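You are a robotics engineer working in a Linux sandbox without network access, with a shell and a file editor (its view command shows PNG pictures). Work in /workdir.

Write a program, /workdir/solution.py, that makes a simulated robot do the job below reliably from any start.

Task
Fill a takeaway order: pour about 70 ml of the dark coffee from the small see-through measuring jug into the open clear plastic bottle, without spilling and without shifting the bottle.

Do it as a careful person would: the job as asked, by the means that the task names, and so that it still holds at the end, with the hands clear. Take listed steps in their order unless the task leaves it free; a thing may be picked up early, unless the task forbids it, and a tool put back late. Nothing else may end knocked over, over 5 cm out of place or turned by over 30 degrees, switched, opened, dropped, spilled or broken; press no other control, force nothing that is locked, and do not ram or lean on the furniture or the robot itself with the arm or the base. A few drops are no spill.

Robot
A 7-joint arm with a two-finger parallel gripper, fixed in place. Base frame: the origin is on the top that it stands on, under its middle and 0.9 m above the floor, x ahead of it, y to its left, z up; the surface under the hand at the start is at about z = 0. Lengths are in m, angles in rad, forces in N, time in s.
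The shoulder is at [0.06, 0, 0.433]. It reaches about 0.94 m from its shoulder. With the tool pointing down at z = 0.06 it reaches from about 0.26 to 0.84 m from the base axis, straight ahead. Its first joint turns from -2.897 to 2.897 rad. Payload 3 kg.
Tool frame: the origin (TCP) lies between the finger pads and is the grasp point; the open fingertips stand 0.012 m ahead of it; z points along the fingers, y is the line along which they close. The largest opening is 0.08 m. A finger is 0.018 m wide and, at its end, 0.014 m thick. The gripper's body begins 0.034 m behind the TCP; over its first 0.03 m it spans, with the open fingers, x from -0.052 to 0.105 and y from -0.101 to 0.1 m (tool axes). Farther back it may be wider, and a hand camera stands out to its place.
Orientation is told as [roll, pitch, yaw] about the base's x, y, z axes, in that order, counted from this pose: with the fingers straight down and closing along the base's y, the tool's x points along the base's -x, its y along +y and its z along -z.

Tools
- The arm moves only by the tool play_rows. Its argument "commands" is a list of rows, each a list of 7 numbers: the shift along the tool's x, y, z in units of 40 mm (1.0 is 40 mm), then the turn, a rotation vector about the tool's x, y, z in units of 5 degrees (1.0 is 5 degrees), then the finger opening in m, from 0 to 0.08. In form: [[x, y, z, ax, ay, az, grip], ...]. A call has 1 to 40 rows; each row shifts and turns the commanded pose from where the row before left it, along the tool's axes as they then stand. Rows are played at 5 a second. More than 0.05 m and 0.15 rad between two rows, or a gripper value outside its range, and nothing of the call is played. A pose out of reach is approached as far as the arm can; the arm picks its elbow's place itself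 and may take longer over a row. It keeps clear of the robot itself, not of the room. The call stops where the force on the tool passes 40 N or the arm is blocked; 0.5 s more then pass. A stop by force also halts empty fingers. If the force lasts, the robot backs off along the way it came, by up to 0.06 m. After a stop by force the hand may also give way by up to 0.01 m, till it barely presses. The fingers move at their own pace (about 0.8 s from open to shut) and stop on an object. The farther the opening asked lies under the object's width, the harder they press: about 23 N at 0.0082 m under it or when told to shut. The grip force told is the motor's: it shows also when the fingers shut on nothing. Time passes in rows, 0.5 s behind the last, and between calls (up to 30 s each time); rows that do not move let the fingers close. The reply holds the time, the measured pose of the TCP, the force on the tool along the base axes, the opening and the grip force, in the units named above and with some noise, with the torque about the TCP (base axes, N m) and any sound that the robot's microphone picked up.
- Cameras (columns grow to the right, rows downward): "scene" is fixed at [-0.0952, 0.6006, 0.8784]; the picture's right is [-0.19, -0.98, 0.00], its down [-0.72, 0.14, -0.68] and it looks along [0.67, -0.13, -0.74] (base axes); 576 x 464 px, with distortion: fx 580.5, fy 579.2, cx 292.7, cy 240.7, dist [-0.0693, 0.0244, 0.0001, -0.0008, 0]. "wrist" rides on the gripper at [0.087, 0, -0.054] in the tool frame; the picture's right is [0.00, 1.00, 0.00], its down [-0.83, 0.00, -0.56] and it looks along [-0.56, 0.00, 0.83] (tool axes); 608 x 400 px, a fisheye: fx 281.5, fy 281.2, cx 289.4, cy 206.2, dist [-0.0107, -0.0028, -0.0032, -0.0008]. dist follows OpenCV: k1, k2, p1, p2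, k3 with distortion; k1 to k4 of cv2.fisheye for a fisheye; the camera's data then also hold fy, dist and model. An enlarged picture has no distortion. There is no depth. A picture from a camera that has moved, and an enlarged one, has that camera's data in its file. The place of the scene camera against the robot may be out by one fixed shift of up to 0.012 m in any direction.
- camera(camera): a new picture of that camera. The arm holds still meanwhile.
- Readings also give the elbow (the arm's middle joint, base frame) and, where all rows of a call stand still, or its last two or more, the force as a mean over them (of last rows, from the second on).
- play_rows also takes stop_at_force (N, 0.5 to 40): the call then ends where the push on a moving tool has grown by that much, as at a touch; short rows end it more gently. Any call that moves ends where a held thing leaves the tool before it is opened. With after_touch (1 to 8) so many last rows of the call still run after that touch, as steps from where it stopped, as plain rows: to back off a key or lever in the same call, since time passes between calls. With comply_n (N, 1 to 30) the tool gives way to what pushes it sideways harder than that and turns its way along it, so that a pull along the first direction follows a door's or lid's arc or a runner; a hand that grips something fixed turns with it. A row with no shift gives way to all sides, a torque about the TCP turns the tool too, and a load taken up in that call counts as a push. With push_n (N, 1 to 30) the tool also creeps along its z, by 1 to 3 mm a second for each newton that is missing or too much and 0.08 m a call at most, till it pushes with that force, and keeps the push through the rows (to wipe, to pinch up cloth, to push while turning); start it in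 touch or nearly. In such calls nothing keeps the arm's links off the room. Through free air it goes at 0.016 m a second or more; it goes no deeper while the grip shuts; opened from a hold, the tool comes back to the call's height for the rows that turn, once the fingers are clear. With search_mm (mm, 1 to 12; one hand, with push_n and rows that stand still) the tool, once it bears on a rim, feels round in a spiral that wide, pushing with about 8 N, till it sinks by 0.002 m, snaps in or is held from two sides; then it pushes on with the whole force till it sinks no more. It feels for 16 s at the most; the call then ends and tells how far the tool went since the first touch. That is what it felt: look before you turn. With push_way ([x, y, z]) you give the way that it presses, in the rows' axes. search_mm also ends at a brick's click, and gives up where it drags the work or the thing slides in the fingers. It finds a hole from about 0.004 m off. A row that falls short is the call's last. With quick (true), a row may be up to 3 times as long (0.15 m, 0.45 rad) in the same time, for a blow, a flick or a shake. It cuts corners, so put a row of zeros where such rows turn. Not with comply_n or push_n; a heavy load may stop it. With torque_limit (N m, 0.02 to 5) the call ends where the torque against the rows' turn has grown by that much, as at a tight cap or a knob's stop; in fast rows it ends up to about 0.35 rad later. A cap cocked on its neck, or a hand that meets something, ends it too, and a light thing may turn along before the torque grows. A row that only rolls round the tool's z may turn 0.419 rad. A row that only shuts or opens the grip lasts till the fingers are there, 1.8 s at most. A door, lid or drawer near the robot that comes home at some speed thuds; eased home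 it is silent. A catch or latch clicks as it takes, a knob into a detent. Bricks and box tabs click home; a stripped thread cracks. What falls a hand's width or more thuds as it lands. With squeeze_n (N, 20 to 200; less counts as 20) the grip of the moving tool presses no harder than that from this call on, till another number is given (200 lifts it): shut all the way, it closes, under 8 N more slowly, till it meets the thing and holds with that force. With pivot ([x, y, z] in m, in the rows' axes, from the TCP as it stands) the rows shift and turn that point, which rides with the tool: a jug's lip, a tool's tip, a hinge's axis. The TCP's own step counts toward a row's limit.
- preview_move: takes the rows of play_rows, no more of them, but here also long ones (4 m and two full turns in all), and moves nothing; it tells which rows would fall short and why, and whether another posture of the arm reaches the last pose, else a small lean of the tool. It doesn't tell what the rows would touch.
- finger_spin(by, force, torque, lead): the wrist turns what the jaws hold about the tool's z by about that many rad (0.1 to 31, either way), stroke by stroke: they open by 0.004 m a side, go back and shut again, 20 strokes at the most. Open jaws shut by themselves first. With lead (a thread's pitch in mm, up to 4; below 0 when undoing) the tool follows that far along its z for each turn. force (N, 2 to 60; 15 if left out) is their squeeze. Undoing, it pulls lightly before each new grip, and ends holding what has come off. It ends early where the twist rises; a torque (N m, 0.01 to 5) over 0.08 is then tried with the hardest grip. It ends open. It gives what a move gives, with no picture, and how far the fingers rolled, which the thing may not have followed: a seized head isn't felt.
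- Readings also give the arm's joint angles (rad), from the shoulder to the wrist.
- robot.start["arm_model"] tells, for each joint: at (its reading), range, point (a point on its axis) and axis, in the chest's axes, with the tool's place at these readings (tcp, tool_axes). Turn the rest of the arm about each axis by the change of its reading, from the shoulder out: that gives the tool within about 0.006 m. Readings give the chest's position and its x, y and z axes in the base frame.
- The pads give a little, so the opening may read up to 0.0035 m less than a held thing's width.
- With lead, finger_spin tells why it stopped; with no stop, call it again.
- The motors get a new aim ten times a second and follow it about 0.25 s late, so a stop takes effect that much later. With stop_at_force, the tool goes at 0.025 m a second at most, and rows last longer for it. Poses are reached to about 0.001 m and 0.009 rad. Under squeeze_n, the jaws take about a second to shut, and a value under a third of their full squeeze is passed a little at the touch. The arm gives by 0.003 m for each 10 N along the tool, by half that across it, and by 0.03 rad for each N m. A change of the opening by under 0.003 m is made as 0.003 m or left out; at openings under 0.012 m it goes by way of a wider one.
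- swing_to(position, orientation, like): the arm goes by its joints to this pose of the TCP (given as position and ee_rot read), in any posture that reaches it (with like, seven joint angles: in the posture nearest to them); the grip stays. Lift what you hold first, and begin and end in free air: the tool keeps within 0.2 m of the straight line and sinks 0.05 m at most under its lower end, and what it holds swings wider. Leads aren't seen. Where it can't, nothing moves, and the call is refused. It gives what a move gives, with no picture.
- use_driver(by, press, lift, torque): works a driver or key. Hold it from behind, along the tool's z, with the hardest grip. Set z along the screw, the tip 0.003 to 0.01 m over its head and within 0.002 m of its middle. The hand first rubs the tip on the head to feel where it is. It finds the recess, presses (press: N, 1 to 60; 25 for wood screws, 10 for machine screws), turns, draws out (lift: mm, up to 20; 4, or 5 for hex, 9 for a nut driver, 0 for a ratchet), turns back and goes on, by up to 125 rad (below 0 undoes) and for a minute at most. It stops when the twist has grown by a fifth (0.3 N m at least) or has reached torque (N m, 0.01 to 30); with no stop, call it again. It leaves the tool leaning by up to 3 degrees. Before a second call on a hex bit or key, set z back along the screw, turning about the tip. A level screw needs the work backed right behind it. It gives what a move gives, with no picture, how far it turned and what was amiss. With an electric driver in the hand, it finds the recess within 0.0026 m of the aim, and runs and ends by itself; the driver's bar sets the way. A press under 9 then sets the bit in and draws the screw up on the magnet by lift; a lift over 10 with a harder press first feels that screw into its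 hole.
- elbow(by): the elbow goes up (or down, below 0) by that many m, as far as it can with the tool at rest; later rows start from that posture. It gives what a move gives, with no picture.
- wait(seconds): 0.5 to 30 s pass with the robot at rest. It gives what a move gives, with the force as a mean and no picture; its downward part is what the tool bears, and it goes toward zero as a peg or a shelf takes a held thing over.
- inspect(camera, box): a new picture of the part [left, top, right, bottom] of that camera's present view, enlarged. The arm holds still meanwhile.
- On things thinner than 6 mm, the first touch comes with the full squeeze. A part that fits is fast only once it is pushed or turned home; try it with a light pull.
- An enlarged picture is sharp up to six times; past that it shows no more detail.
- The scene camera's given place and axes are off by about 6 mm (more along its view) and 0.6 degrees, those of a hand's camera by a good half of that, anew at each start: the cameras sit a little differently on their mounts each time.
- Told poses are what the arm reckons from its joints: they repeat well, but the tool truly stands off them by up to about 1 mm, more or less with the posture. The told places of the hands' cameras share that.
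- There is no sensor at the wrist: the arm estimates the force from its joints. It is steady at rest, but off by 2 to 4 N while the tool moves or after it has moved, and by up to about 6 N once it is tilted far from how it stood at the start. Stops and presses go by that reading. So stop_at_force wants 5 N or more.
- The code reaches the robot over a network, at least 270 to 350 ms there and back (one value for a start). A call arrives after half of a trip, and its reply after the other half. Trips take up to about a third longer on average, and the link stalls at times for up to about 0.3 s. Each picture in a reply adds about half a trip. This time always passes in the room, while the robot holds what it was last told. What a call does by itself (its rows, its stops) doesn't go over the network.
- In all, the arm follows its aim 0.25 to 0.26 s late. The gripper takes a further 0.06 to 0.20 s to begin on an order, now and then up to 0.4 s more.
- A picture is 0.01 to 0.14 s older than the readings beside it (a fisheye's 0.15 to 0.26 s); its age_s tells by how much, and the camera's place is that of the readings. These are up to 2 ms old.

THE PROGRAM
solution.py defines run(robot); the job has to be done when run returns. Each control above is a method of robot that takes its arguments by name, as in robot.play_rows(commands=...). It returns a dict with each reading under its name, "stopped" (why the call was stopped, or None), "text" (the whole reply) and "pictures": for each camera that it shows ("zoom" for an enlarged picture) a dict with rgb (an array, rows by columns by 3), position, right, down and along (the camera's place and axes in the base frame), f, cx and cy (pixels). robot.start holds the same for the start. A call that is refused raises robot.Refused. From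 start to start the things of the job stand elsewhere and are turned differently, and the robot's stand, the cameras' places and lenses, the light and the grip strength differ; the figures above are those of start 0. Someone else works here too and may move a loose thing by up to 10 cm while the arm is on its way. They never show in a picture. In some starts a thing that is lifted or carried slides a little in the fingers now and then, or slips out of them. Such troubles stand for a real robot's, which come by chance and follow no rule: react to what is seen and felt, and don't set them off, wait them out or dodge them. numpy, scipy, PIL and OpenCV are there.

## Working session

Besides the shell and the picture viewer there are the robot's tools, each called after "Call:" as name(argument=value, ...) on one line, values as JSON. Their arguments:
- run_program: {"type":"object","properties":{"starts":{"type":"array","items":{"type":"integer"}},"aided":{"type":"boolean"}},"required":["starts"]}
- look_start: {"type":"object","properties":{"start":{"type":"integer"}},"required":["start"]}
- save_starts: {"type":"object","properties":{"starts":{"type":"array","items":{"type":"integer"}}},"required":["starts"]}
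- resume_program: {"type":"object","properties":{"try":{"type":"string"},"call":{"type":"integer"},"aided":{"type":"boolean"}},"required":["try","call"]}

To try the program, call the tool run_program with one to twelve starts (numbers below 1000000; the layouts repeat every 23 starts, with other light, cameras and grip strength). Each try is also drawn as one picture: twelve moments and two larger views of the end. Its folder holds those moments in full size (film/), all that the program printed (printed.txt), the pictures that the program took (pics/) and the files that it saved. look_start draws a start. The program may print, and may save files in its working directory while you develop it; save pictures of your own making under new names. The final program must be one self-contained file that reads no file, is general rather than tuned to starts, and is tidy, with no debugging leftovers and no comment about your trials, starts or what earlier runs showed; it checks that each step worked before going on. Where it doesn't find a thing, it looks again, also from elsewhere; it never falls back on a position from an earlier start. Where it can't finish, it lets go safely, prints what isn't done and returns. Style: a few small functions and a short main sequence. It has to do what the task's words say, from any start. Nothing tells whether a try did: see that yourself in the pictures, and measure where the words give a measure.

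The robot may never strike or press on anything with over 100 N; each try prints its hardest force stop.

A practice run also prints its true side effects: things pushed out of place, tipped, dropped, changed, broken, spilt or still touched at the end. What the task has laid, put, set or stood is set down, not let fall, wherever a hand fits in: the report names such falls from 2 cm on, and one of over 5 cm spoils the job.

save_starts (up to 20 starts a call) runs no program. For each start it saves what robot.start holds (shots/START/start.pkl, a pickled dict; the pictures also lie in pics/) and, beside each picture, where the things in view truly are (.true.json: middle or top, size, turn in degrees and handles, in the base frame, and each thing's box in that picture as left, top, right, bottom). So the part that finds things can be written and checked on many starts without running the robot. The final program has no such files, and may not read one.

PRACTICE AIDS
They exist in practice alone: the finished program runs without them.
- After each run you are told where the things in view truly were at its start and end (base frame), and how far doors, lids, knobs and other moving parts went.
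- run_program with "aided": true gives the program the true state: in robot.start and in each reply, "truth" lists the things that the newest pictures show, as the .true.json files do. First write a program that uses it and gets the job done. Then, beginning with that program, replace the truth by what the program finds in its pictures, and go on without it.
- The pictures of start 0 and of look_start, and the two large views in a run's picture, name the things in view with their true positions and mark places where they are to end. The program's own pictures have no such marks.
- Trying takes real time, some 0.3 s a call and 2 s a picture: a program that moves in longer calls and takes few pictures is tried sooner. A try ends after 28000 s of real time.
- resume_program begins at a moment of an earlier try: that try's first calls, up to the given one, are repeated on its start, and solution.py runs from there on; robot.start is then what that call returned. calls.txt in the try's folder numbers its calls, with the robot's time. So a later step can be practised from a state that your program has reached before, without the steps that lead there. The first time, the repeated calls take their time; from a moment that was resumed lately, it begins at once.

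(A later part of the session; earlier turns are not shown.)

Call:
run_program(starts=[3001,3002,3003,3004,3005,3006,3007,3008,3009,3010,3011,3012], aided=false)

```text
start 3001: the program ran to its end; ended at 253 s after 128 calls; force stops 0; side effects: none; picture: runs/059_start3001/film.png
truly, at the start (base frame, m): measuring jug middle [0.479, 0.47, 0.061], turned 18.0 degrees; takeaway bottle middle [0.183, 0.649, 0.084], turned 133.0 degrees; butter lump middle [0.547, 0.129, 0.31], turned -90.0 degrees; steel dish middle [0.552, 0.152, 0.3], turned -90.0 degrees; pastry brush middle [0.587, 0.193, 0.319], turned 12.0 degrees; waffle iron lid middle [0.361, 0.132, 0.227], turned to -0.0 degrees (shut 0.0, open 86.0); waffle iron middle [0.392, 0.132, 0.14], turned -90.0 degrees
truly, at the end (base frame, m): measuring jug middle [0.478, 0.47, 0.061], turned 18.0 degrees; takeaway bottle middle [0.183, 0.649, 0.084], turned 133.0 degrees; pastry brush middle [0.587, 0.193, 0.319], turned 12.0 degrees; steel dish middle [0.552, 0.152, 0.3], turned -90.0 degrees; butter lump middle [0.547, 0.129, 0.31], turned -90.0 degrees; waffle iron lid middle [0.361, 0.132, 0.227], turned to -0.0 degrees (shut 0.0, open 86.0)
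truly, parts that move: waffle iron lid turns from 0 (shut) to 86 (open) degrees: -0 at the start, -0 to -0 on the way, -0 at the end; waffle heat dial turns from 0 (shut) to 210 (open) degrees: 0 at the start, 0 to 0 on the way, 0 at the end; blender hood turns from 0 (shut) to 98 (open) degrees: -0 at the start, -0 to -0 on the way, -0 at the end
Poured about 73 ml; the jug is back in its place.

start 3002: the program ran to its end; ended at 223 s after 120 calls; force stops 0; side effects: none; picture: runs/059_start3002/film.png
truly, at the start (base frame, m): measuring jug middle [0.142, 0.614, 0.061], turned -82.0 degrees; takeaway bottle middle [0.272, 0.598, 0.084], turned -124.0 degrees; waffle iron lid middle [0.361, 0.182, 0.227], turned to -0.0 degrees (shut 0.0, open 86.0); butter lump middle [0.547, 0.179, 0.31], turned -90.0 degrees; steel dish middle [0.552, 0.202, 0.3], turned -90.0 degrees; pastry brush middle [0.587, 0.243, 0.319], turned 12.0 degrees; waffle iron middle [0.392, 0.182, 0.14], turned -90.0 degrees
truly, at the end (base frame, m): measuring jug middle [0.143, 0.614, 0.061], turned -82.0 degrees; takeaway bottle middle [0.272, 0.598, 0.084], turned -124.0 degrees
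truly, parts that move: waffle iron lid turns from 0 (shut) to 86 (open) degrees: -0 at the start, -0 to -0 on the way, -0 at the end; waffle heat dial turns from 0 (shut) to 210 (open) degrees: 0 at the start, 0 to 0 on the way, 0 at the end; blender speed dial turns from 0 (shut) to 120 (open) degrees: 0 at the start, 0 to 0 on the way, 0 at the end
Poured about 72 ml; the jug is back in its place.

start 3003: the program ran to its end; ended at 236 s after 122 calls; force stops 0; side effects: none; picture: runs/059_start3003/film.png
truly, at the start (base frame, m): measuring jug middle [0.138, 0.582, 0.061], turned 159.0 degrees; takeaway bottle middle [0.505, 0.502, 0.084], turned -3.0 degrees; butter lump middle [0.547, 0.179, 0.31], turned -90.0 degrees; steel dish middle [0.552, 0.202, 0.3], turned -90.0 degrees; pastry brush middle [0.587, 0.243, 0.319], turned 12.0 degrees; waffle iron lid middle [0.361, 0.182, 0.227], turned to -0.0 degrees (shut 0.0, open 86.0); waffle iron middle [0.392, 0.182, 0.14], turned -90.0 degrees; waffle iron plug middle [0.638, -0.17, 0.13], turned -90.0 degrees
truly, at the end (base frame, m): measuring jug middle [0.142, 0.581, 0.061], turned 158.0 degrees; takeaway bottle middle [0.505, 0.502, 0.084], turned -3.0 degrees
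truly, parts that move: waffle iron lid turns from 0 (shut) to 86 (open) degrees: -0 at the start, -0 to -0 on the way, -0 at the end; tap spout turns from 0 (shut) to 60 (open) degrees: 0 at the start, 0 to 0 on the way, 0 at the end; waffle heat dial turns from 0 (shut) to 210 (open) degrees: 0 at the start, 0 to 0 on the way, 0 at the end; blender speed dial turns from 0 (shut) to 120 (open) degrees: 0 at the start, 0 to 0 on the way, 0 at the end
Poured about 75 ml; the jug is back in its place.

start 3004: the program ran to its end; ended at 233 s after 124 calls; force stops 0; side effects: none; picture: runs/059_start3004/film.png
truly, at the start (base frame, m): measuring jug middle [0.172, 0.568, 0.061], turned -116.0 degrees; takeaway bottle middle [0.441, 0.714, 0.084], turned -90.0 degrees; waffle iron lid middle [0.361, 0.132, 0.227], turned to -0.0 degrees (shut 0.0, open 86.0); pastry brush middle [0.587, 0.193, 0.319], turned 12.0 degrees; steel dish middle [0.552, 0.152, 0.3], turned -90.0 degrees; butter lump middle [0.547, 0.129, 0.31], turned -90.0 degrees; waffle heat dial middle [0.182, 0.231, 0.064], turned to 0.0 degrees (shut 0.0, open 210.0); waffle iron middle [0.392, 0.132, 0.14], turned -90.0 degrees
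truly, at the end (base frame, m): measuring jug middle [0.171, 0.567, 0.061], turned -116.0 degrees; takeaway bottle middle [0.441, 0.714, 0.084], turned -90.0 degrees
truly, parts that move: waffle iron lid turns from 0 (shut) to 86 (open) degrees: -0 at the start, -0 to -0 on the way, -0 at the end; waffle heat dial turns from 0 (shut) to 210 (open) degrees: 0 at the start, 0 to 0 on the way, 0 at the end; blender hood turns from 0 (shut) to 98 (open) degrees: -0 at the start, -0 to -0 on the way, -0 at the end; blender speed dial turns from 0 (shut) to 120 (open) degrees: 0 at the start, 0 to 0 on the way, 0 at the end; pulse key slides from 0 (shut) to 2 (open) mm: -0 at the start, -0 to -0 on the way, -0 at the end; frothing disc turns from 0 (shut) to 360 (open) degrees: 0 at the start, 0 to 0 on the way, 0 at the end; drive coupling turns from 0 (shut) to 360 (open) degrees: 0 at the start, 0 to 0 on the way, 0 at the end
Poured about 70 ml; the jug is back in its place.

start 3005: the program ran to its end; ended at 495 s after 266 calls; force stops 0; side effects: none; picture: runs/059_start3005/film.png
truly, at the start (base frame, m): measuring jug middle [0.484, 0.461, 0.061], turned 40.0 degrees; takeaway bottle middle [0.161, 0.532, 0.084], turned -82.0 degrees; waffle iron lid middle [0.361, 0.132, 0.227], turned to -0.0 degrees (shut 0.0, open 86.0); butter lump middle [0.547, 0.129, 0.31], turned -90.0 degrees; steel dish middle [0.552, 0.152, 0.3], turned -90.0 degrees; pastry brush middle [0.587, 0.193, 0.319], turned 12.0 degrees; waffle iron middle [0.392, 0.132, 0.14], turned -90.0 degrees; waffle heat dial middle [0.182, 0.231, 0.064], turned to 0.0 degrees (shut 0.0, open 210.0)
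truly, at the end (base frame, m): measuring jug middle [0.482, 0.461, 0.061], turned 38.0 degrees; takeaway bottle middle [0.161, 0.532, 0.084], turned -82.0 degrees; pastry brush middle [0.587, 0.193, 0.319], turned 12.0 degrees; steel dish middle [0.552, 0.152, 0.3], turned -90.0 degrees; butter lump middle [0.547, 0.129, 0.31], turned -90.0 degrees; waffle iron lid middle [0.361, 0.132, 0.227], turned to -0.0 degrees (shut 0.0, open 86.0)
truly, parts that move: waffle iron lid turns from 0 (shut) to 86 (open) degrees: -0 at the start, -0 to -0 on the way, -0 at the end; waffle heat dial turns from 0 (shut) to 210 (open) degrees: 0 at the start, 0 to 0 on the way, 0 at the end; top counter unit drawer slides from 0 (shut) to 475 (open) mm: 0 at the start, 0 to 0 on the way, 0 at the end
Looking again, since the jug has slipped in the fingers.
Poured about 75 ml; the jug is back in its place.

start 3006: the program ran to its end; ended at 759 s after 396 calls; force stops 0; side effects: none; picture: runs/059_start3006/film.png
truly, at the start (base frame, m): measuring jug middle [0.493, 0.479, 0.061], turned 6.0 degrees; takeaway bottle middle [0.23, 0.576, 0.084], turned -53.0 degrees; butter lump middle [0.547, 0.179, 0.31], turned -90.0 degrees; pastry brush middle [0.587, 0.243, 0.319], turned 12.0 degrees; steel dish middle [0.552, 0.202, 0.3], turned -90.0 degrees; waffle iron lid middle [0.361, 0.182, 0.227], turned to -0.0 degrees (shut 0.0, open 86.0); waffle iron middle [0.392, 0.182, 0.14], turned -90.0 degrees
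truly, at the end (base frame, m): measuring jug middle [0.496, 0.474, 0.061], turned 3.0 degrees; takeaway bottle middle [0.23, 0.576, 0.084], turned -53.0 degrees; pastry brush middle [0.587, 0.243, 0.319], turned 12.0 degrees; butter lump middle [0.547, 0.179, 0.31], turned -90.0 degrees; steel dish middle [0.552, 0.202, 0.3], turned -90.0 degrees; waffle iron lid middle [0.361, 0.182, 0.227], turned to -0.0 degrees (shut 0.0, open 86.0); waffle iron middle [0.392, 0.182, 0.14], turned -90.0 degrees
truly, parts that move: waffle iron lid turns from 0 (shut) to 86 (open) degrees: -0 at the start, -0 to -0 on the way, -0 at the end; waffle heat dial turns from 0 (shut) to 210 (open) degrees: 0 at the start, 0 to 0 on the way, 0 at the end; blender hood turns from 0 (shut) to 98 (open) degrees: -0 at the start, -0 to -0 on the way, -0 at the end; blender speed dial turns from 0 (shut) to 120 (open) degrees: 0 at the start, 0 to 0 on the way, 0 at the end; frothing disc turns from 0 (shut) to 360 (open) degrees: 0 at the start, 0 to 0 on the way, 0 at the end; drive coupling turns from 0 (shut) to 360 (open) degrees: 0 at the start, 0 to 0 on the way, 0 at the end; pulse key slides from 0 (shut) to 2 (open) mm: -0 at the start, -0 to -0 on the way, -0 at the end
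Looking again, since the jug has slipped in the fingers.
Looking again, since the jug has slipped in the fingers.
Looking again, since a move was stopped: stopped in row 8: the held thing left the tool; the commanded pose is now the measured one.
Poured about 74 ml; the jug is back in its place.

start 3007: the program ran to its end; ended at 233 s after 121 calls; force stops 0; side effects: none; picture: runs/059_start3007/film.png
truly, at the start (base frame, m): measuring jug middle [0.36, 0.411, 0.061], turned 48.0 degrees; takeaway bottle middle [0.311, 0.617, 0.084], turned 146.0 degrees; butter lump middle [0.547, 0.129, 0.31], turned -90.0 degrees; pastry brush middle [0.587, 0.193, 0.319], turned 12.0 degrees; steel dish middle [0.552, 0.152, 0.3], turned -90.0 degrees; waffle iron lid middle [0.361, 0.132, 0.227], turned to -0.0 degrees (shut 0.0, open 86.0); waffle iron middle [0.392, 0.132, 0.14], turned -90.0 degrees
truly, at the end (base frame, m): measuring jug middle [0.36, 0.412, 0.061], turned 49.0 degrees; takeaway bottle middle [0.311, 0.617, 0.084], turned 146.0 degrees; pastry brush middle [0.587, 0.193, 0.319], turned 12.0 degrees; waffle iron lid middle [0.361, 0.132, 0.227], turned to -0.0 degrees (shut 0.0, open 86.0); steel dish middle [0.552, 0.152, 0.3], turned -90.0 degrees; butter lump middle [0.547, 0.129, 0.31], turned -90.0 degrees
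truly, parts that move: waffle iron lid turns from 0 (shut) to 86 (open) degrees: -0 at the start, -0 to -0 on the way, -0 at the end; waffle heat dial turns from 0 (shut) to 210 (open) degrees: 0 at the start, 0 to 0 on the way, 0 at the end; top counter unit drawer slides from 0 (shut) to 475 (open) mm: 0 at the start, 0 to 0 on the way, 0 at the end; blender speed dial turns from 0 (shut) to 120 (open) degrees: 0 at the start, 0 to 0 on the way, 0 at the end; pulse key slides from 0 (shut) to 2 (open) mm: -0 at the start, -0 to -0 on the way, -0 at the end; frothing disc turns from 0 (shut) to 360 (open) degrees: 0 at the start, 0 to 0 on the way, 0 at the end; blender hood turns from 0 (shut) to 98 (open) degrees: -0 at the start, -0 to -0 on the way, -0 at the end
Poured about 69 ml; the jug is back in its place.

start 3008: the program ran to its end; ended at 414 s after 223 calls; force stops 0; side effects: none; picture: runs/059_start3008/film.png
truly, at the start (base frame, m): measuring jug middle [0.324, 0.536, 0.061], turned 35.0 degrees; takeaway bottle middle [0.478, 0.492, 0.084], turned 49.0 degrees; waffle iron lid middle [0.361, 0.182, 0.227], turned to -0.0 degrees (shut 0.0, open 86.0); butter lump middle [0.547, 0.179, 0.31], turned -90.0 degrees; steel dish middle [0.552, 0.202, 0.3], turned -90.0 degrees; pastry brush middle [0.587, 0.243, 0.319], turned 12.0 degrees; waffle iron middle [0.392, 0.182, 0.14], turned -90.0 degrees; waffle heat dial middle [0.182, 0.281, 0.064], turned to 0.0 degrees (shut 0.0, open 210.0)
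truly, at the end (base frame, m): measuring jug middle [0.328, 0.538, 0.061], turned 38.0 degrees; takeaway bottle middle [0.478, 0.492, 0.084], turned 49.0 degrees; waffle iron lid middle [0.361, 0.182, 0.227], turned to -0.0 degrees (shut 0.0, open 86.0); pastry brush middle [0.587, 0.243, 0.319], turned 12.0 degrees; steel dish middle [0.552, 0.202, 0.3], turned -90.0 degrees; butter lump middle [0.547, 0.179, 0.31], turned -90.0 degrees
truly, parts that move: waffle iron lid turns from 0 (shut) to 86 (open) degrees: -0 at the start, -0 to -0 on the way, -0 at the end; waffle heat dial turns from 0 (shut) to 210 (open) degrees: 0 at the start, 0 to 0 on the way, 0 at the end; blender speed dial turns from 0 (shut) to 120 (open) degrees: 0 at the start, 0 to 0 on the way, 0 at the end; top counter unit drawer slides from 0 (shut) to 475 (open) mm: 0 at the start, 0 to 0 on the way, 0 at the end; blender hood turns from 0 (shut) to 98 (open) degrees: -0 at the start, -0 to -0 on the way, -0 at the end; frothing disc turns from 0 (shut) to 360 (open) degrees: 0 at the start, 0 to 0 on the way, 0 at the end; drive coupling turns from 0 (shut) to 360 (open) degrees: 0 at the start, 0 to 0 on the way, 0 at the end
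Poured about 69 ml; the jug is back in its place.

start 3009: the program ran to its end; ended at 330 s after 156 calls; force stops 0; side effects: none; picture: runs/059_start3009/film.png
truly, at the start (base frame, m): measuring jug middle [0.223, 0.565, 0.061], turned 18.0 degrees; takeaway bottle middle [0.527, 0.453, 0.084], turned 5.0 degrees
truly, at the end (base frame, m): measuring jug middle [0.226, 0.567, 0.061], turned 18.0 degrees; takeaway bottle middle [0.527, 0.453, 0.084], turned 5.0 degrees
truly, parts that move: waffle iron lid turns from 0 (shut) to 86 (open) degrees: -0 at the start, -0 to -0 on the way, -0 at the end; blender hood turns from 0 (shut) to 98 (open) degrees: -0 at the start, -0 to -0 on the way, -0 at the end; blender speed dial turns from 0 (shut) to 120 (open) degrees: 0 at the start, 0 to 0 on the way, 0 at the end; frothing disc turns from 0 (shut) to 360 (open) degrees: 0 at the start, 0 to 0 on the way, 0 at the end; drive coupling turns from 0 (shut) to 360 (open) degrees: 0 at the start, 0 to 0 on the way, 0 at the end; pulse key slides from 0 (shut) to 2 (open) mm: -0 at the start, -0 to -0 on the way, -0 at the end; waffle heat dial turns from 0 (shut) to 210 (open) degrees: 0 at the start, 0 to 0 on the way, 0 at the end
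Looking again, since the jug has slipped in the fingers.
Poured about 76 ml; the jug is back in its place.

start 3010: the program ran to its end; ended at 454 s after 227 calls; force stops 0; side effects: none; picture: runs/059_start3010/film.png
truly, at the start (base frame, m): measuring jug middle [0.174, 0.49, 0.061], turned -61.0 degrees; takeaway bottle middle [0.194, 0.802, 0.084], turned 21.0 degrees; waffle iron lid middle [0.361, 0.182, 0.227], turned to -0.0 degrees (shut 0.0, open 86.0); steel dish middle [0.552, 0.202, 0.3], turned -90.0 degrees; pastry brush middle [0.587, 0.243, 0.319], turned 12.0 degrees; butter lump middle [0.547, 0.179, 0.31], turned -90.0 degrees; waffle heat dial middle [0.182, 0.281, 0.064], turned to 0.0 degrees (shut 0.0, open 210.0); waffle iron middle [0.392, 0.182, 0.14], turned -90.0 degrees
truly, at the end (base frame, m): measuring jug middle [0.174, 0.486, 0.061], turned -60.0 degrees; takeaway bottle middle [0.194, 0.802, 0.084], turned 21.0 degrees; waffle iron lid middle [0.361, 0.182, 0.227], turned to -0.0 degrees (shut 0.0, open 86.0)
truly, parts that move: waffle iron lid turns from 0 (shut) to 86 (open) degrees: -0 at the start, -0 to -0 on the way, -0 at the end; waffle heat dial turns from 0 (shut) to 210 (open) degrees: 0 at the start, 0 to 0 on the way, 0 at the end; blender hood turns from 0 (shut) to 98 (open) degrees: -0 at the start, -0 to -0 on the way, -0 at the end; blender speed dial turns from 0 (shut) to 120 (open) degrees: 0 at the start, 0 to 0 on the way, 0 at the end; pulse key slides from 0 (shut) to 2 (open) mm: -0 at the start, -0 to -0 on the way, -0 at the end; frothing disc turns from 0 (shut) to 360 (open) degrees: 0 at the start, 0 to 0 on the way, 0 at the end
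Poured about 72 ml; the jug is back in its place.

start 3011: the program ran to its end; ended at 202 s after 119 calls; force stops 0; side effects: none; picture: runs/059_start3011/film.png
truly, at the start (base frame, m): measuring jug middle [0.195, 0.493, 0.061], turned -140.0 degrees; takeaway bottle middle [0.195, 0.663, 0.084], turned 0.0 degrees
truly, at the end (base frame, m): measuring jug middle [0.194, 0.493, 0.061], turned -141.0 degrees; takeaway bottle middle [0.195, 0.663, 0.084], turned 0.0 degrees; waffle iron lid middle [0.361, 0.182, 0.227], turned to -0.0 degrees (shut 0.0, open 86.0)
truly, parts that move: waffle iron lid turns from 0 (shut) to 86 (open) degrees: -0 at the start, -0 to -0 on the way, -0 at the end; waffle heat dial turns from 0 (shut) to 210 (open) degrees: 0 at the start, 0 to 0 on the way, 0 at the end; blender speed dial turns from 0 (shut) to 120 (open) degrees: 0 at the start, 0 to 0 on the way, 0 at the end
Poured about 69 ml; the jug is back in its place.

start 3012: the program ran to its end; ended at 473 s after 239 calls; force stops 0; side effects: none; picture: runs/059_start3012/film.png
truly, at the start (base frame, m): measuring jug middle [0.201, 0.541, 0.061], turned 36.0 degrees; takeaway bottle middle [0.594, 0.58, 0.084], turned 95.0 degrees; waffle iron lid middle [0.361, 0.132, 0.227], turned to -0.0 degrees (shut 0.0, open 86.0); butter lump middle [0.547, 0.129, 0.31], turned -90.0 degrees; steel dish middle [0.552, 0.152, 0.3], turned -90.0 degrees; pastry brush middle [0.587, 0.193, 0.319], turned 12.0 degrees; waffle iron middle [0.392, 0.132, 0.14], turned -90.0 degrees; waffle heat dial middle [0.182, 0.231, 0.064], turned to 0.0 degrees (shut 0.0, open 210.0)
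truly, at the end (base frame, m): measuring jug middle [0.202, 0.54, 0.061], turned 37.0 degrees; takeaway bottle middle [0.594, 0.58, 0.084], turned 95.0 degrees
truly, parts that move: waffle iron lid turns from 0 (shut) to 86 (open) degrees: -0 at the start, -0 to -0 on the way, -0 at the end; waffle heat dial turns from 0 (shut) to 210 (open) degrees: 0 at the start, 0 to 0 on the way, 0 at the end; blender hood turns from 0 (shut) to 98 (open) degrees: -0 at the start, -0 to -0 on the way, -0 at the end; blender speed dial turns from 0 (shut) to 120 (open) degrees: 0 at the start, 0 to 0 on the way, 0 at the end; frothing disc turns from 0 (shut) to 360 (open) degrees: 0 at the start, 0 to 0 on the way, 0 at the end; drive coupling turns from 0 (shut) to 360 (open) degrees: 0 at the start, 0 to 0 on the way, 0 at the end
Poured about 73 ml; the jug is back in its place.
```

```bash
cd /workdir && OMP_NUM_THREADS=1 python v_fin.py runs/059_start*; cmp solution.py final_v10.py && echo same
```

```text
059_start3001 jug 126 -> 53 = 73 ml;  bottle level 32.5 mm = 75 ml (edge 0.098)
059_start3002 jug 121 -> 49 = 72 ml;  bottle level 31.8 mm = 73 ml (edge 0.092)
059_start3003 jug 94 -> 19 = 75 ml;  bottle level 33.5 mm = 77 ml (edge 0.088)
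059_start3004 jug 99 -> 29 = 70 ml;  bottle level 30.8 mm = 70 ml (edge 0.097)
059_start3005 jug 108 -> 33 = 75 ml;  bottle level 33.3 mm = 77 ml (edge 0.086)
059_start3006 jug 120 -> 45 = 75 ml;  bottle level 31.5 mm = 72 ml (edge 0.093)
059_start3007 jug 105 -> 36 = 69 ml;  bottle level 31.0 mm = 71 ml (edge 0.092)
059_start3008 jug 114 -> 44 = 69 ml;  bottle level 30.8 mm = 70 ml (edge 0.094)
059_start3009 jug 106 -> 30 = 76 ml;  bottle level 33.8 mm = 78 ml (edge 0.088)
059_start3010 jug 121 -> 49 = 72 ml;  bottle level 30.0 mm = 68 ml (edge 0.098)
059_start3011 jug 119 -> 49 = 69 ml;  bottle level 32.5 mm = 75 ml (edge 0.098)
059_start3012 jug 109 -> 36 = 73 ml;  bottle level 32.3 mm = 74 ml (edge 0.098)
same
```

View /workdir/viz/a.png

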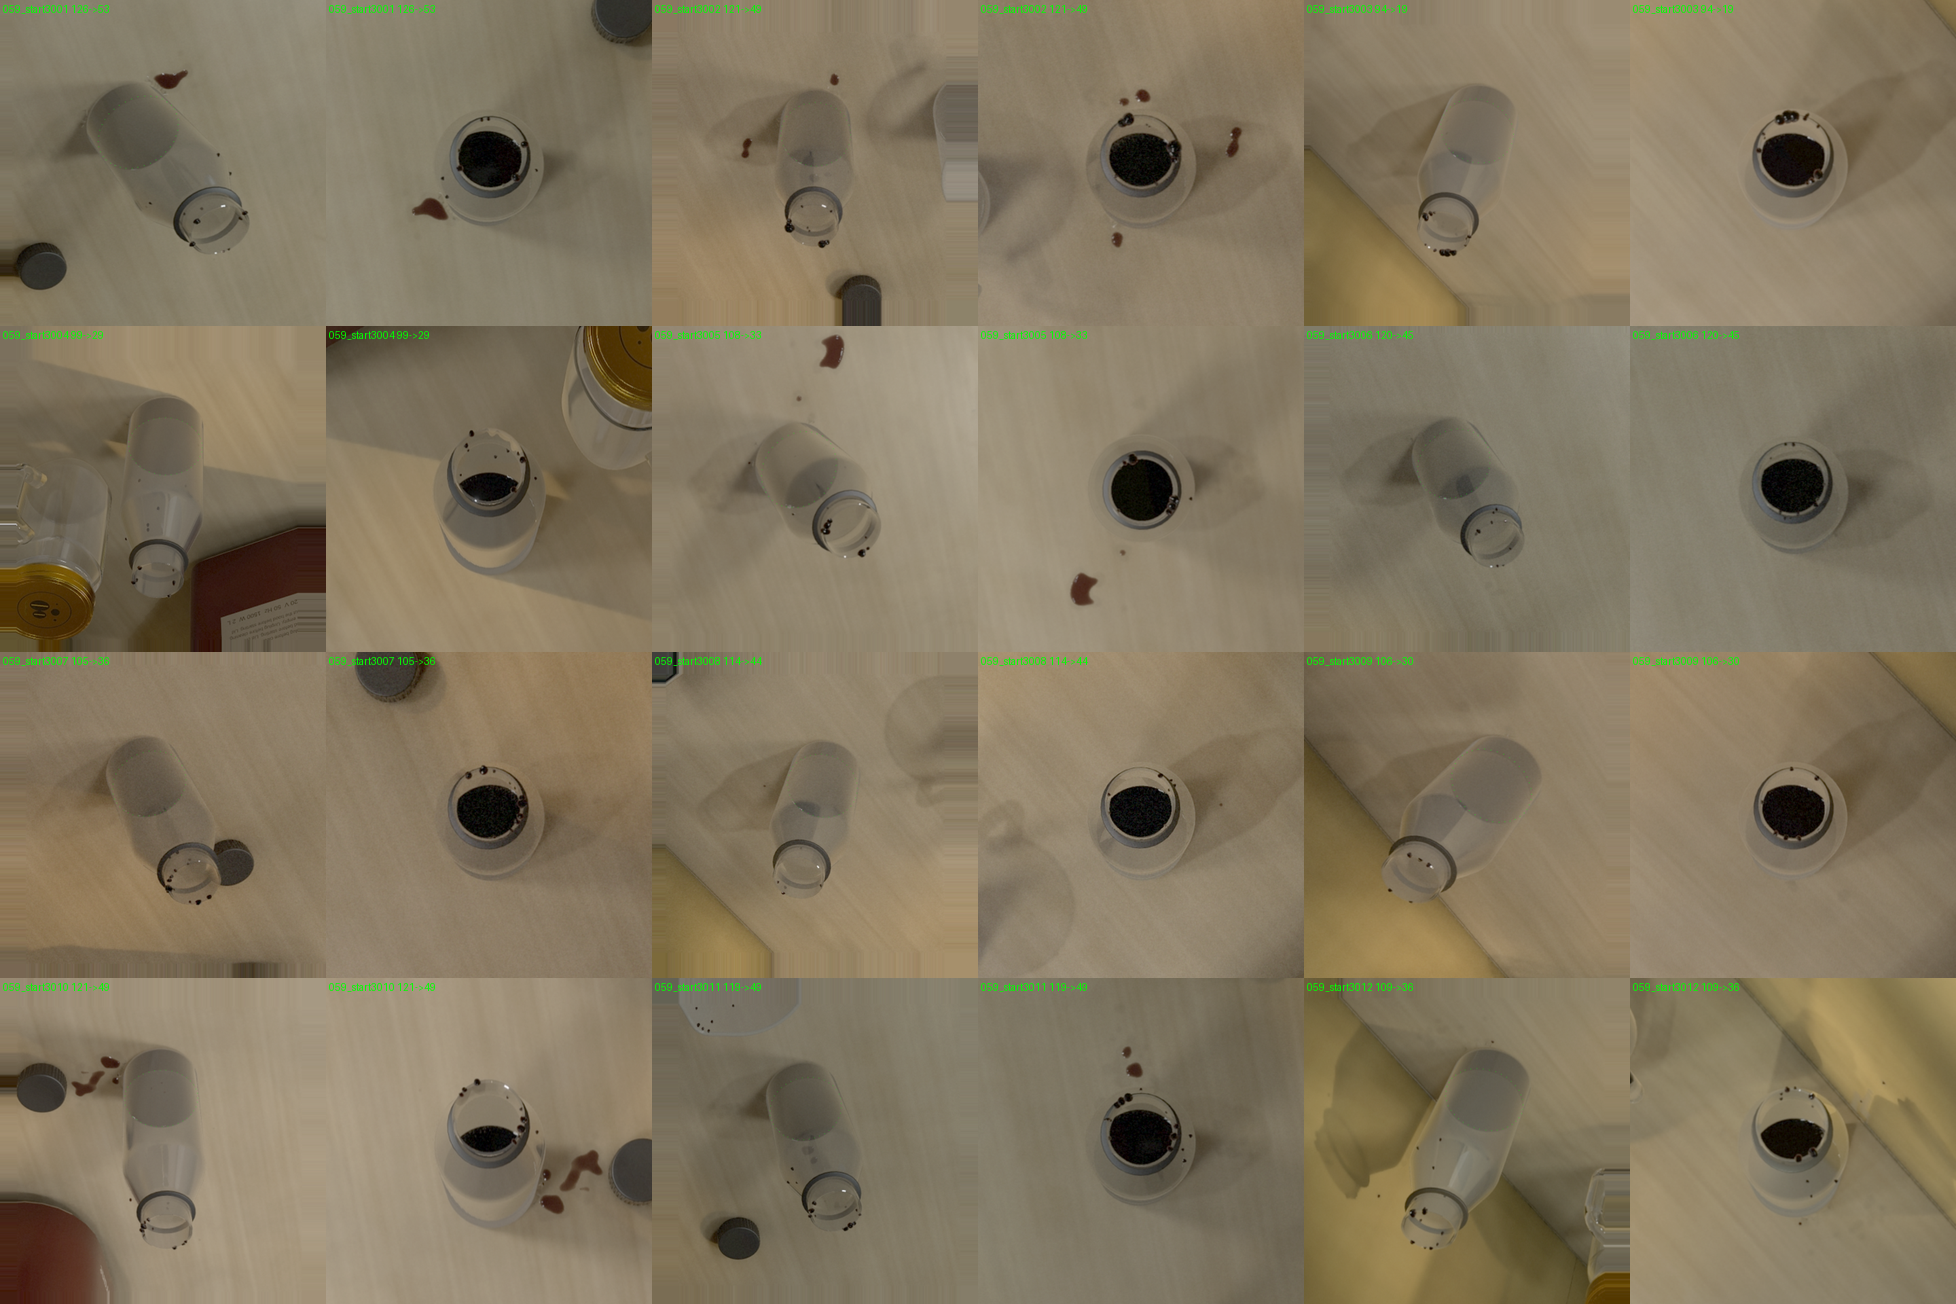

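Call:
run_program(starts=[3013,3014,3015,3016,3017,3018,3019,3020,3021,3022,3023], aided=false)

```text
start 3013: the program ran to its end; ended at 210 s after 120 calls; force stops 0; side effects: none; picture: runs/060_start3013/film.png
truly, at the start (base frame, m): measuring jug middle [0.397, 0.777, 0.061], turned 177.0 degrees; takeaway bottle middle [0.515, 0.65, 0.084], turned -141.0 degrees; butter lump middle [0.547, 0.229, 0.31], turned -90.0 degrees; steel dish middle [0.552, 0.252, 0.3], turned -90.0 degrees; pastry brush middle [0.587, 0.293, 0.319], turned 12.0 degrees; waffle iron lid middle [0.361, 0.232, 0.227], turned to -0.0 degrees (shut 0.0, open 86.0); waffle iron middle [0.392, 0.232, 0.14], turned -90.0 degrees; waffle iron plug middle [0.638, -0.12, 0.13], turned -90.0 degrees; tongs middle [0.296, 0.02, 0.015], turned 0.0 degrees; batter jug middle [0.438, -0.166, 0.073], turned -140.0 degrees; waffle iron cord middle [0.592, -0.057, 0.023]
truly, at the end (base frame, m): measuring jug middle [0.397, 0.776, 0.061], turned 176.0 degrees; takeaway bottle middle [0.515, 0.65, 0.084], turned -141.0 degrees; waffle iron lid middle [0.361, 0.232, 0.227], turned to -0.0 degrees (shut 0.0, open 86.0); pastry brush middle [0.587, 0.293, 0.319], turned 12.0 degrees; butter lump middle [0.547, 0.229, 0.31], turned -90.0 degrees; steel dish middle [0.552, 0.252, 0.3], turned -90.0 degrees
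truly, parts that move: waffle iron lid turns from 0 (shut) to 86 (open) degrees: -0 at the start, -0 to -0 on the way, -0 at the end; blender hood turns from 0 (shut) to 98 (open) degrees: -0 at the start, -0 to -0 on the way, -0 at the end; blender speed dial turns from 0 (shut) to 120 (open) degrees: 0 at the start, 0 to 0 on the way, 0 at the end; frothing disc turns from 0 (shut) to 360 (open) degrees: 0 at the start, 0 to 0 on the way, 0 at the end; drive coupling turns from 0 (shut) to 360 (open) degrees: 0 at the start, 0 to 0 on the way, 0 at the end; waffle heat dial turns from 0 (shut) to 210 (open) degrees: 0 at the start, 0 to 0 on the way, 0 at the end
Poured about 65 ml; the jug is back in its place.

start 3014: the program ran to its end; ended at 221 s after 120 calls; force stops 0; side effects: none; picture: runs/060_start3014/film.png
truly, at the start (base frame, m): measuring jug middle [0.366, 0.607, 0.061], turned 106.0 degrees; takeaway bottle middle [0.288, 0.738, 0.084], turned -118.0 degrees; waffle iron lid middle [0.361, 0.232, 0.227], turned to -0.0 degrees (shut 0.0, open 86.0); pastry brush middle [0.587, 0.293, 0.319], turned 12.0 degrees; steel dish middle [0.552, 0.252, 0.3], turned -90.0 degrees; butter lump middle [0.547, 0.229, 0.31], turned -90.0 degrees; waffle heat dial middle [0.182, 0.331, 0.064], turned to 0.0 degrees (shut 0.0, open 210.0); waffle iron middle [0.392, 0.232, 0.14], turned -90.0 degrees
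truly, at the end (base frame, m): measuring jug middle [0.366, 0.607, 0.061], turned 106.0 degrees; takeaway bottle middle [0.288, 0.738, 0.084], turned -118.0 degrees; waffle iron lid middle [0.361, 0.232, 0.227], turned to -0.0 degrees (shut 0.0, open 86.0); pastry brush middle [0.587, 0.293, 0.319], turned 12.0 degrees; butter lump middle [0.547, 0.229, 0.31], turned -90.0 degrees; steel dish middle [0.552, 0.252, 0.3], turned -90.0 degrees
truly, parts that move: waffle iron lid turns from 0 (shut) to 86 (open) degrees: -0 at the start, -0 to -0 on the way, -0 at the end; waffle heat dial turns from 0 (shut) to 210 (open) degrees: 0 at the start, 0 to 0 on the way, 0 at the end; blender speed dial turns from 0 (shut) to 120 (open) degrees: 0 at the start, 0 to 0 on the way, 0 at the end; frothing disc turns from 0 (shut) to 360 (open) degrees: 0 at the start, 0 to 0 on the way, 0 at the end; blender hood turns from 0 (shut) to 98 (open) degrees: -0 at the start, -0 to -0 on the way, -0 at the end; pulse key slides from 0 (shut) to 2 (open) mm: -0 at the start, -0 to -0 on the way, -0 at the end
Poured about 77 ml; the jug is back in its place.

start 3015: the program ran to its end; ended at 206 s after 120 calls; force stops 0; side effects: none; picture: runs/060_start3015/film.png
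truly, at the start (base frame, m): measuring jug middle [0.295, 0.52, 0.061], turned 3.0 degrees; takeaway bottle middle [0.226, 0.766, 0.084], turned -88.0 degrees; waffle iron lid middle [0.361, 0.182, 0.227], turned to -0.0 degrees (shut 0.0, open 86.0); pastry brush middle [0.587, 0.243, 0.319], turned 12.0 degrees; steel dish middle [0.552, 0.202, 0.3], turned -90.0 degrees; butter lump middle [0.547, 0.179, 0.31], turned -90.0 degrees
truly, at the end (base frame, m): measuring jug middle [0.295, 0.52, 0.061], turned 4.0 degrees; takeaway bottle middle [0.226, 0.766, 0.084], turned -88.0 degrees; waffle iron lid middle [0.361, 0.182, 0.227], turned to -0.0 degrees (shut 0.0, open 86.0); pastry brush middle [0.587, 0.243, 0.319], turned 12.0 degrees; steel dish middle [0.552, 0.202, 0.3], turned -90.0 degrees; butter lump middle [0.547, 0.179, 0.31], turned -90.0 degrees
truly, parts that move: waffle iron lid turns from 0 (shut) to 86 (open) degrees: -0 at the start, -0 to -0 on the way, -0 at the end; blender hood turns from 0 (shut) to 98 (open) degrees: -0 at the start, -0 to -0 on the way, -0 at the end; waffle heat dial turns from 0 (shut) to 210 (open) degrees: 0 at the start, 0 to 0 on the way, 0 at the end; blender speed dial turns from 0 (shut) to 120 (open) degrees: 0 at the start, 0 to 0 on the way, 0 at the end; drive coupling turns from 0 (shut) to 360 (open) degrees: 0 at the start, 0 to 0 on the way, 0 at the end; frothing disc turns from 0 (shut) to 360 (open) degrees: 0 at the start, 0 to 0 on the way, 0 at the end; pulse key slides from 0 (shut) to 2 (open) mm: -0 at the start, -0 to -0 on the way, -0 at the end
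Poured about 72 ml; the jug is back in its place.

start 3016: the program ran to its end; ended at 454 s after 236 calls; force stops 0; side effects: none; picture: runs/060_start3016/film.png
truly, at the start (base frame, m): measuring jug middle [0.469, 0.433, 0.061], turned -128.0 degrees; takeaway bottle middle [0.216, 0.604, 0.084], turned 180.0 degrees; butter lump middle [0.547, 0.129, 0.31], turned -90.0 degrees; pastry brush middle [0.587, 0.193, 0.319], turned 12.0 degrees; steel dish middle [0.552, 0.152, 0.3], turned -90.0 degrees; waffle iron lid middle [0.361, 0.132, 0.227], turned to -0.0 degrees (shut 0.0, open 86.0); waffle iron middle [0.392, 0.132, 0.14], turned -90.0 degrees
truly, at the end (base frame, m): measuring jug middle [0.47, 0.433, 0.061], turned -131.0 degrees; takeaway bottle middle [0.216, 0.604, 0.084], turned 180.0 degrees; pastry brush middle [0.587, 0.193, 0.319], turned 12.0 degrees; butter lump middle [0.547, 0.129, 0.31], turned -90.0 degrees; steel dish middle [0.552, 0.152, 0.3], turned -90.0 degrees; waffle iron lid middle [0.361, 0.132, 0.227], turned to -0.0 degrees (shut 0.0, open 86.0); waffle iron middle [0.392, 0.132, 0.14], turned -90.0 degrees
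truly, parts that move: waffle iron lid turns from 0 (shut) to 86 (open) degrees: -0 at the start, -0 to -0 on the way, -0 at the end; waffle heat dial turns from 0 (shut) to 210 (open) degrees: 0 at the start, 0 to 0 on the way, 0 at the end; blender hood turns from 0 (shut) to 98 (open) degrees: -0 at the start, -0 to -0 on the way, -0 at the end; blender speed dial turns from 0 (shut) to 120 (open) degrees: 0 at the start, 0 to 0 on the way, 0 at the end; frothing disc turns from 0 (shut) to 360 (open) degrees: 0 at the start, 0 to 0 on the way, 0 at the end; drive coupling turns from 0 (shut) to 360 (open) degrees: 0 at the start, 0 to 0 on the way, 0 at the end; pulse key slides from 0 (shut) to 2 (open) mm: -0 at the start, -0 to -0 on the way, -0 at the end
Poured about 69 ml; the jug is back in its place.

start 3017: the program ran to its end; ended at 957 s after 564 calls; force stops 0; side effects: jug tipped; spilled 108 ml or g; something was spilt; picture: runs/060_start3017/film.png
truly, at the start (base frame, m): measuring jug middle [0.189, 0.581, 0.061], turned 133.0 degrees; takeaway bottle middle [0.443, 0.538, 0.084], turned 73.0 degrees; waffle iron lid middle [0.361, 0.182, 0.227], turned to -0.0 degrees (shut 0.0, open 86.0); waffle heat dial middle [0.182, 0.281, 0.064], turned to 0.0 degrees (shut 0.0, open 210.0); steel dish middle [0.552, 0.202, 0.3], turned -90.0 degrees; waffle iron middle [0.392, 0.182, 0.14], turned -90.0 degrees; butter lump middle [0.547, 0.179, 0.31], turned -90.0 degrees; pastry brush middle [0.587, 0.243, 0.319], turned 12.0 degrees
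truly, at the end (base frame, m): measuring jug middle [0.317, 0.461, 0.03], turned -113.0 degrees; takeaway bottle middle [0.477, 0.533, 0.084], turned 67.0 degrees; pastry brush middle [0.587, 0.243, 0.319], turned 12.0 degrees; waffle iron lid middle [0.361, 0.182, 0.227], turned to -0.0 degrees (shut 0.0, open 86.0); butter lump middle [0.547, 0.179, 0.31], turned -90.0 degrees; steel dish middle [0.552, 0.202, 0.3], turned -90.0 degrees; waffle iron middle [0.392, 0.182, 0.14], turned -90.0 degrees
truly, parts that move: waffle iron lid turns from 0 (shut) to 86 (open) degrees: -0 at the start, -0 to -0 on the way, -0 at the end; waffle heat dial turns from 0 (shut) to 210 (open) degrees: 0 at the start, 0 to 0 on the way, 0 at the end; blender speed dial turns from 0 (shut) to 120 (open) degrees: 0 at the start, 0 to 0 on the way, 0 at the end; pulse key slides from 0 (shut) to 2 (open) mm: -0 at the start, -0 to -0 on the way, -0 at the end; blender hood turns from 0 (shut) to 98 (open) degrees: -0 at the start, -0 to -0 on the way, -0 at the end; drive coupling turns from 0 (shut) to 360 (open) degrees: 0 at the start, 0 to 0 on the way, 0 at the end; frothing disc turns from 0 (shut) to 360 (open) degrees: 0 at the start, 0 to 0 on the way, 0 at the end
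Looking again, since the jug has slipped in the fingers.
Looking again, since a move was stopped: stopped in row 5: the held thing left the tool; the commanded pose is now the measured one.
Looking again, since a move was stopped: stopped in row 18: the held thing left the tool; the commanded pose is now the measured one.
Looking again, since jug and bottle are not both clear to see.
Looking again, since jug and bottle are not both clear to see.
Looking again, since jug and bottle are not both clear to see.
Looking again, since jug and bottle are not both clear to see.
Looking again, since jug and bottle are not both clear to see.
Looking again, since jug and bottle are not both clear to see.
Looking again, since jug and bottle are not both clear to see.
Looking again, since jug and bottle are not both clear to see.
Looking again, since jug and bottle are not both clear to see.
Looking again, since jug and bottle are not both clear to see.
Looking again, since jug and bottle are not both clear to see.
Looking again, since jug and bottle are not both clear to see.
Looking again, since jug and bottle are not both clear to see.
Not done: 71 ml are not poured.

start 3018: the program ran to its end; ended at 233 s after 125 calls; force stops 0; side effects: none; picture: runs/060_start3018/film.png
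truly, at the start (base frame, m): measuring jug middle [0.472, 0.464, 0.061], turned 70.0 degrees; takeaway bottle middle [0.186, 0.7, 0.084], turned 22.0 degrees; butter lump middle [0.547, 0.179, 0.31], turned -90.0 degrees; steel dish middle [0.552, 0.202, 0.3], turned -90.0 degrees; pastry brush middle [0.587, 0.243, 0.319], turned 12.0 degrees; waffle iron lid middle [0.361, 0.182, 0.227], turned to -0.0 degrees (shut 0.0, open 86.0); waffle iron middle [0.392, 0.182, 0.14], turned -90.0 degrees; waffle heat dial middle [0.182, 0.281, 0.064], turned to 0.0 degrees (shut 0.0, open 210.0)
truly, at the end (base frame, m): measuring jug middle [0.472, 0.464, 0.061], turned 69.0 degrees; takeaway bottle middle [0.186, 0.7, 0.084], turned 22.0 degrees; pastry brush middle [0.587, 0.243, 0.319], turned 12.0 degrees; butter lump middle [0.547, 0.179, 0.31], turned -90.0 degrees; steel dish middle [0.552, 0.202, 0.3], turned -90.0 degrees; waffle iron lid middle [0.361, 0.182, 0.227], turned to -0.0 degrees (shut 0.0, open 86.0); waffle iron middle [0.392, 0.182, 0.14], turned -90.0 degrees
truly, parts that move: waffle iron lid turns from 0 (shut) to 86 (open) degrees: -0 at the start, -0 to -0 on the way, -0 at the end; waffle heat dial turns from 0 (shut) to 210 (open) degrees: 0 at the start, 0 to 0 on the way, 0 at the end; blender hood turns from 0 (shut) to 98 (open) degrees: -0 at the start, -0 to -0 on the way, -0 at the end
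Poured about 73 ml; the jug is back in its place.

start 3019: the program ran to its end; ended at 430 s after 225 calls; force stops 0; side effects: none; picture: runs/060_start3019/film.png
truly, at the start (base frame, m): measuring jug middle [0.343, 0.626, 0.061], turned -173.0 degrees; takeaway bottle middle [0.446, 0.771, 0.084], turned -170.0 degrees; waffle iron lid middle [0.361, 0.132, 0.227], turned to -0.0 degrees (shut 0.0, open 86.0); pastry brush middle [0.587, 0.193, 0.319], turned 12.0 degrees; steel dish middle [0.552, 0.152, 0.3], turned -90.0 degrees; butter lump middle [0.547, 0.129, 0.31], turned -90.0 degrees; waffle heat dial middle [0.182, 0.231, 0.064], turned to 0.0 degrees (shut 0.0, open 210.0); waffle iron middle [0.392, 0.132, 0.14], turned -90.0 degrees
truly, at the end (base frame, m): measuring jug middle [0.33, 0.622, 0.061], turned -167.0 degrees; takeaway bottle middle [0.446, 0.771, 0.084], turned -170.0 degrees; waffle iron lid middle [0.361, 0.132, 0.227], turned to -0.0 degrees (shut 0.0, open 86.0); pastry brush middle [0.587, 0.193, 0.319], turned 12.0 degrees
truly, parts that move: waffle iron lid turns from 0 (shut) to 86 (open) degrees: -0 at the start, -0 to -0 on the way, -0 at the end; waffle heat dial turns from 0 (shut) to 210 (open) degrees: 0 at the start, 0 to 0 on the way, 0 at the end; blender hood turns from 0 (shut) to 98 (open) degrees: -0 at the start, -0 to -0 on the way, -0 at the end; blender speed dial turns from 0 (shut) to 120 (open) degrees: 0 at the start, 0 to 0 on the way, 0 at the end; frothing disc turns from 0 (shut) to 360 (open) degrees: 0 at the start, 0 to 0 on the way, 0 at the end; drive coupling turns from 0 (shut) to 360 (open) degrees: 0 at the start, 0 to 0 on the way, 0 at the end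; pulse key slides from 0 (shut) to 2 (open) mm: -0 at the start, -0 to -0 on the way, -0 at the end
Looking again, since the jug has slipped in the fingers.
Looking again, since the jug has slipped in the fingers.
Poured about 68 ml; the jug is back in its place.

start 3020: the program ran to its end; ended at 518 s after 261 calls; force stops 0; side effects: none; picture: runs/060_start3020/film.png
truly, at the start (base frame, m): measuring jug middle [0.612, 0.212, 0.061], turned 176.0 degrees; takeaway bottle middle [0.728, 0.443, 0.084], turned 143.0 degrees; butter lump middle [0.584, -0.189, 0.31], turned -135.0 degrees; steel dish middle [0.604, -0.177, 0.3], turned -135.0 degrees; pastry brush middle [0.658, -0.172, 0.319], turned -33.0 degrees; waffle iron lid middle [0.455, -0.056, 0.227], turned to -0.0 degrees (shut 0.0, open 86.0); waffle iron middle [0.476, -0.077, 0.14], turned -135.0 degrees
truly, at the end (base frame, m): measuring jug middle [0.612, 0.215, 0.061], turned 172.0 degrees; takeaway bottle middle [0.728, 0.443, 0.084], turned 143.0 degrees; waffle iron lid middle [0.455, -0.056, 0.227], turned to -0.0 degrees (shut 0.0, open 86.0); pastry brush middle [0.658, -0.172, 0.319], turned -33.0 degrees; butter lump middle [0.584, -0.189, 0.31], turned -135.0 degrees; steel dish middle [0.604, -0.177, 0.3], turned -135.0 degrees
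truly, parts that move: waffle iron lid turns from 0 (shut) to 86 (open) degrees: -0 at the start, -0 to -0 on the way, -0 at the end; waffle heat dial turns from 0 (shut) to 210 (open) degrees: 0 at the start, 0 to 0 on the way, 0 at the end; blender speed dial turns from 0 (shut) to 120 (open) degrees: 0 at the start, 0 to 0 on the way, 0 at the end; pulse key slides from 0 (shut) to 2 (open) mm: -0 at the start, -0 to -0 on the way, -0 at the end
Looking again, since the jug has slipped in the fingers.
Poured about 70 ml; the jug is back in its place.

start 3021: the program ran to its end; ended at 254 s after 123 calls; force stops 0; side effects: none; picture: runs/060_start3021/film.png
truly, at the start (base frame, m): measuring jug middle [0.339, 0.524, 0.061], turned -166.0 degrees; takeaway bottle middle [0.146, 0.63, 0.084], turned -32.0 degrees; waffle iron lid middle [0.361, 0.182, 0.227], turned to -0.0 degrees (shut 0.0, open 86.0); pastry brush middle [0.587, 0.243, 0.319], turned 12.0 degrees; steel dish middle [0.552, 0.202, 0.3], turned -90.0 degrees; butter lump middle [0.547, 0.179, 0.31], turned -90.0 degrees
truly, at the end (base frame, m): measuring jug middle [0.34, 0.523, 0.061], turned -166.0 degrees; takeaway bottle middle [0.146, 0.63, 0.084], turned -32.0 degrees; waffle iron lid middle [0.361, 0.182, 0.227], turned to -0.0 degrees (shut 0.0, open 86.0); pastry brush middle [0.587, 0.243, 0.319], turned 12.0 degrees; steel dish middle [0.552, 0.202, 0.3], turned -90.0 degrees; butter lump middle [0.547, 0.179, 0.31], turned -90.0 degrees
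truly, parts that move: waffle iron lid turns from 0 (shut) to 86 (open) degrees: -0 at the start, -0 to -0 on the way, -0 at the end; waffle heat dial turns from 0 (shut) to 210 (open) degrees: 0 at the start, 0 to 0 on the way, 0 at the end; blender speed dial turns from 0 (shut) to 120 (open) degrees: 0 at the start, 0 to 0 on the way, 0 at the end; drive coupling turns from 0 (shut) to 360 (open) degrees: 0 at the start, 0 to 0 on the way, 0 at the end; frothing disc turns from 0 (shut) to 360 (open) degrees: 0 at the start, 0 to 0 on the way, 0 at the end; pulse key slides from 0 (shut) to 2 (open) mm: -0 at the start, -0 to -0 on the way, -0 at the end; blender hood turns from 0 (shut) to 98 (open) degrees: -0 at the start, -0 to -0 on the way, -0 at the end
Poured about 71 ml; the jug is back in its place.

start 3022: the program ran to its end; ended at 218 s after 126 calls; force stops 0; side effects: none; picture: runs/060_start3022/film.png
truly, at the start (base frame, m): measuring jug middle [0.222, 0.597, 0.061], turned -18.0 degrees; takeaway bottle middle [0.417, 0.635, 0.084], turned -136.0 degrees; waffle iron lid middle [0.361, 0.132, 0.227], turned to -0.0 degrees (shut 0.0, open 86.0); pastry brush middle [0.587, 0.193, 0.319], turned 12.0 degrees; steel dish middle [0.552, 0.152, 0.3], turned -90.0 degrees; butter lump middle [0.547, 0.129, 0.31], turned -90.0 degrees; waffle iron middle [0.392, 0.132, 0.14], turned -90.0 degrees; waffle heat dial middle [0.182, 0.231, 0.064], turned to 0.0 degrees (shut 0.0, open 210.0)
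truly, at the end (base frame, m): measuring jug middle [0.221, 0.597, 0.061], turned -19.0 degrees; takeaway bottle middle [0.417, 0.635, 0.084], turned -136.0 degrees
truly, parts that move: waffle iron lid turns from 0 (shut) to 86 (open) degrees: -0 at the start, -0 to -0 on the way, -0 at the end; waffle heat dial turns from 0 (shut) to 210 (open) degrees: 0 at the start, 0 to 0 on the way, 0 at the end; blender hood turns from 0 (shut) to 98 (open) degrees: -0 at the start, -0 to -0 on the way, -0 at the end; blender speed dial turns from 0 (shut) to 120 (open) degrees: 0 at the start, 0 to 0 on the way, 0 at the end; frothing disc turns from 0 (shut) to 360 (open) degrees: 0 at the start, 0 to 0 on the way, 0 at the end; pulse key slides from 0 (shut) to 2 (open) mm: -0 at the start, -0 to -0 on the way, -0 at the end
Poured about 73 ml; the jug is back in its place.

start 3023: the program ran to its end; ended at 514 s after 276 calls; force stops 0; side effects: none; picture: runs/060_start3023/film.png
truly, at the start (base frame, m): measuring jug middle [0.399, 0.466, 0.061], turned -177.0 degrees; takeaway bottle middle [0.143, 0.691, 0.084], turned 136.0 degrees; waffle iron lid middle [0.361, 0.232, 0.227], turned to -0.0 degrees (shut 0.0, open 86.0); pastry brush middle [0.587, 0.293, 0.319], turned 12.0 degrees; steel dish middle [0.552, 0.252, 0.3], turned -90.0 degrees; butter lump middle [0.547, 0.229, 0.31], turned -90.0 degrees; waffle heat dial middle [0.182, 0.331, 0.064], turned to 0.0 degrees (shut 0.0, open 210.0)
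truly, at the end (base frame, m): measuring jug middle [0.406, 0.467, 0.061], turned -177.0 degrees; takeaway bottle middle [0.143, 0.691, 0.084], turned 136.0 degrees; pastry brush middle [0.587, 0.293, 0.319], turned 12.0 degrees; waffle iron lid middle [0.361, 0.232, 0.227], turned to -0.0 degrees (shut 0.0, open 86.0); butter lump middle [0.547, 0.229, 0.31], turned -90.0 degrees; steel dish middle [0.552, 0.252, 0.3], turned -90.0 degrees; waffle iron middle [0.392, 0.232, 0.14], turned -90.0 degrees
truly, parts that move: waffle iron lid turns from 0 (shut) to 86 (open) degrees: -0 at the start, -0 to -0 on the way, -0 at the end; waffle heat dial turns from 0 (shut) to 210 (open) degrees: 0 at the start, 0 to 0 on the way, 0 at the end
Looking again, since the jug has slipped in the fingers.
Looking again, since the jug has slipped in the fingers.
Poured about 69 ml; the jug is back in its place.
```

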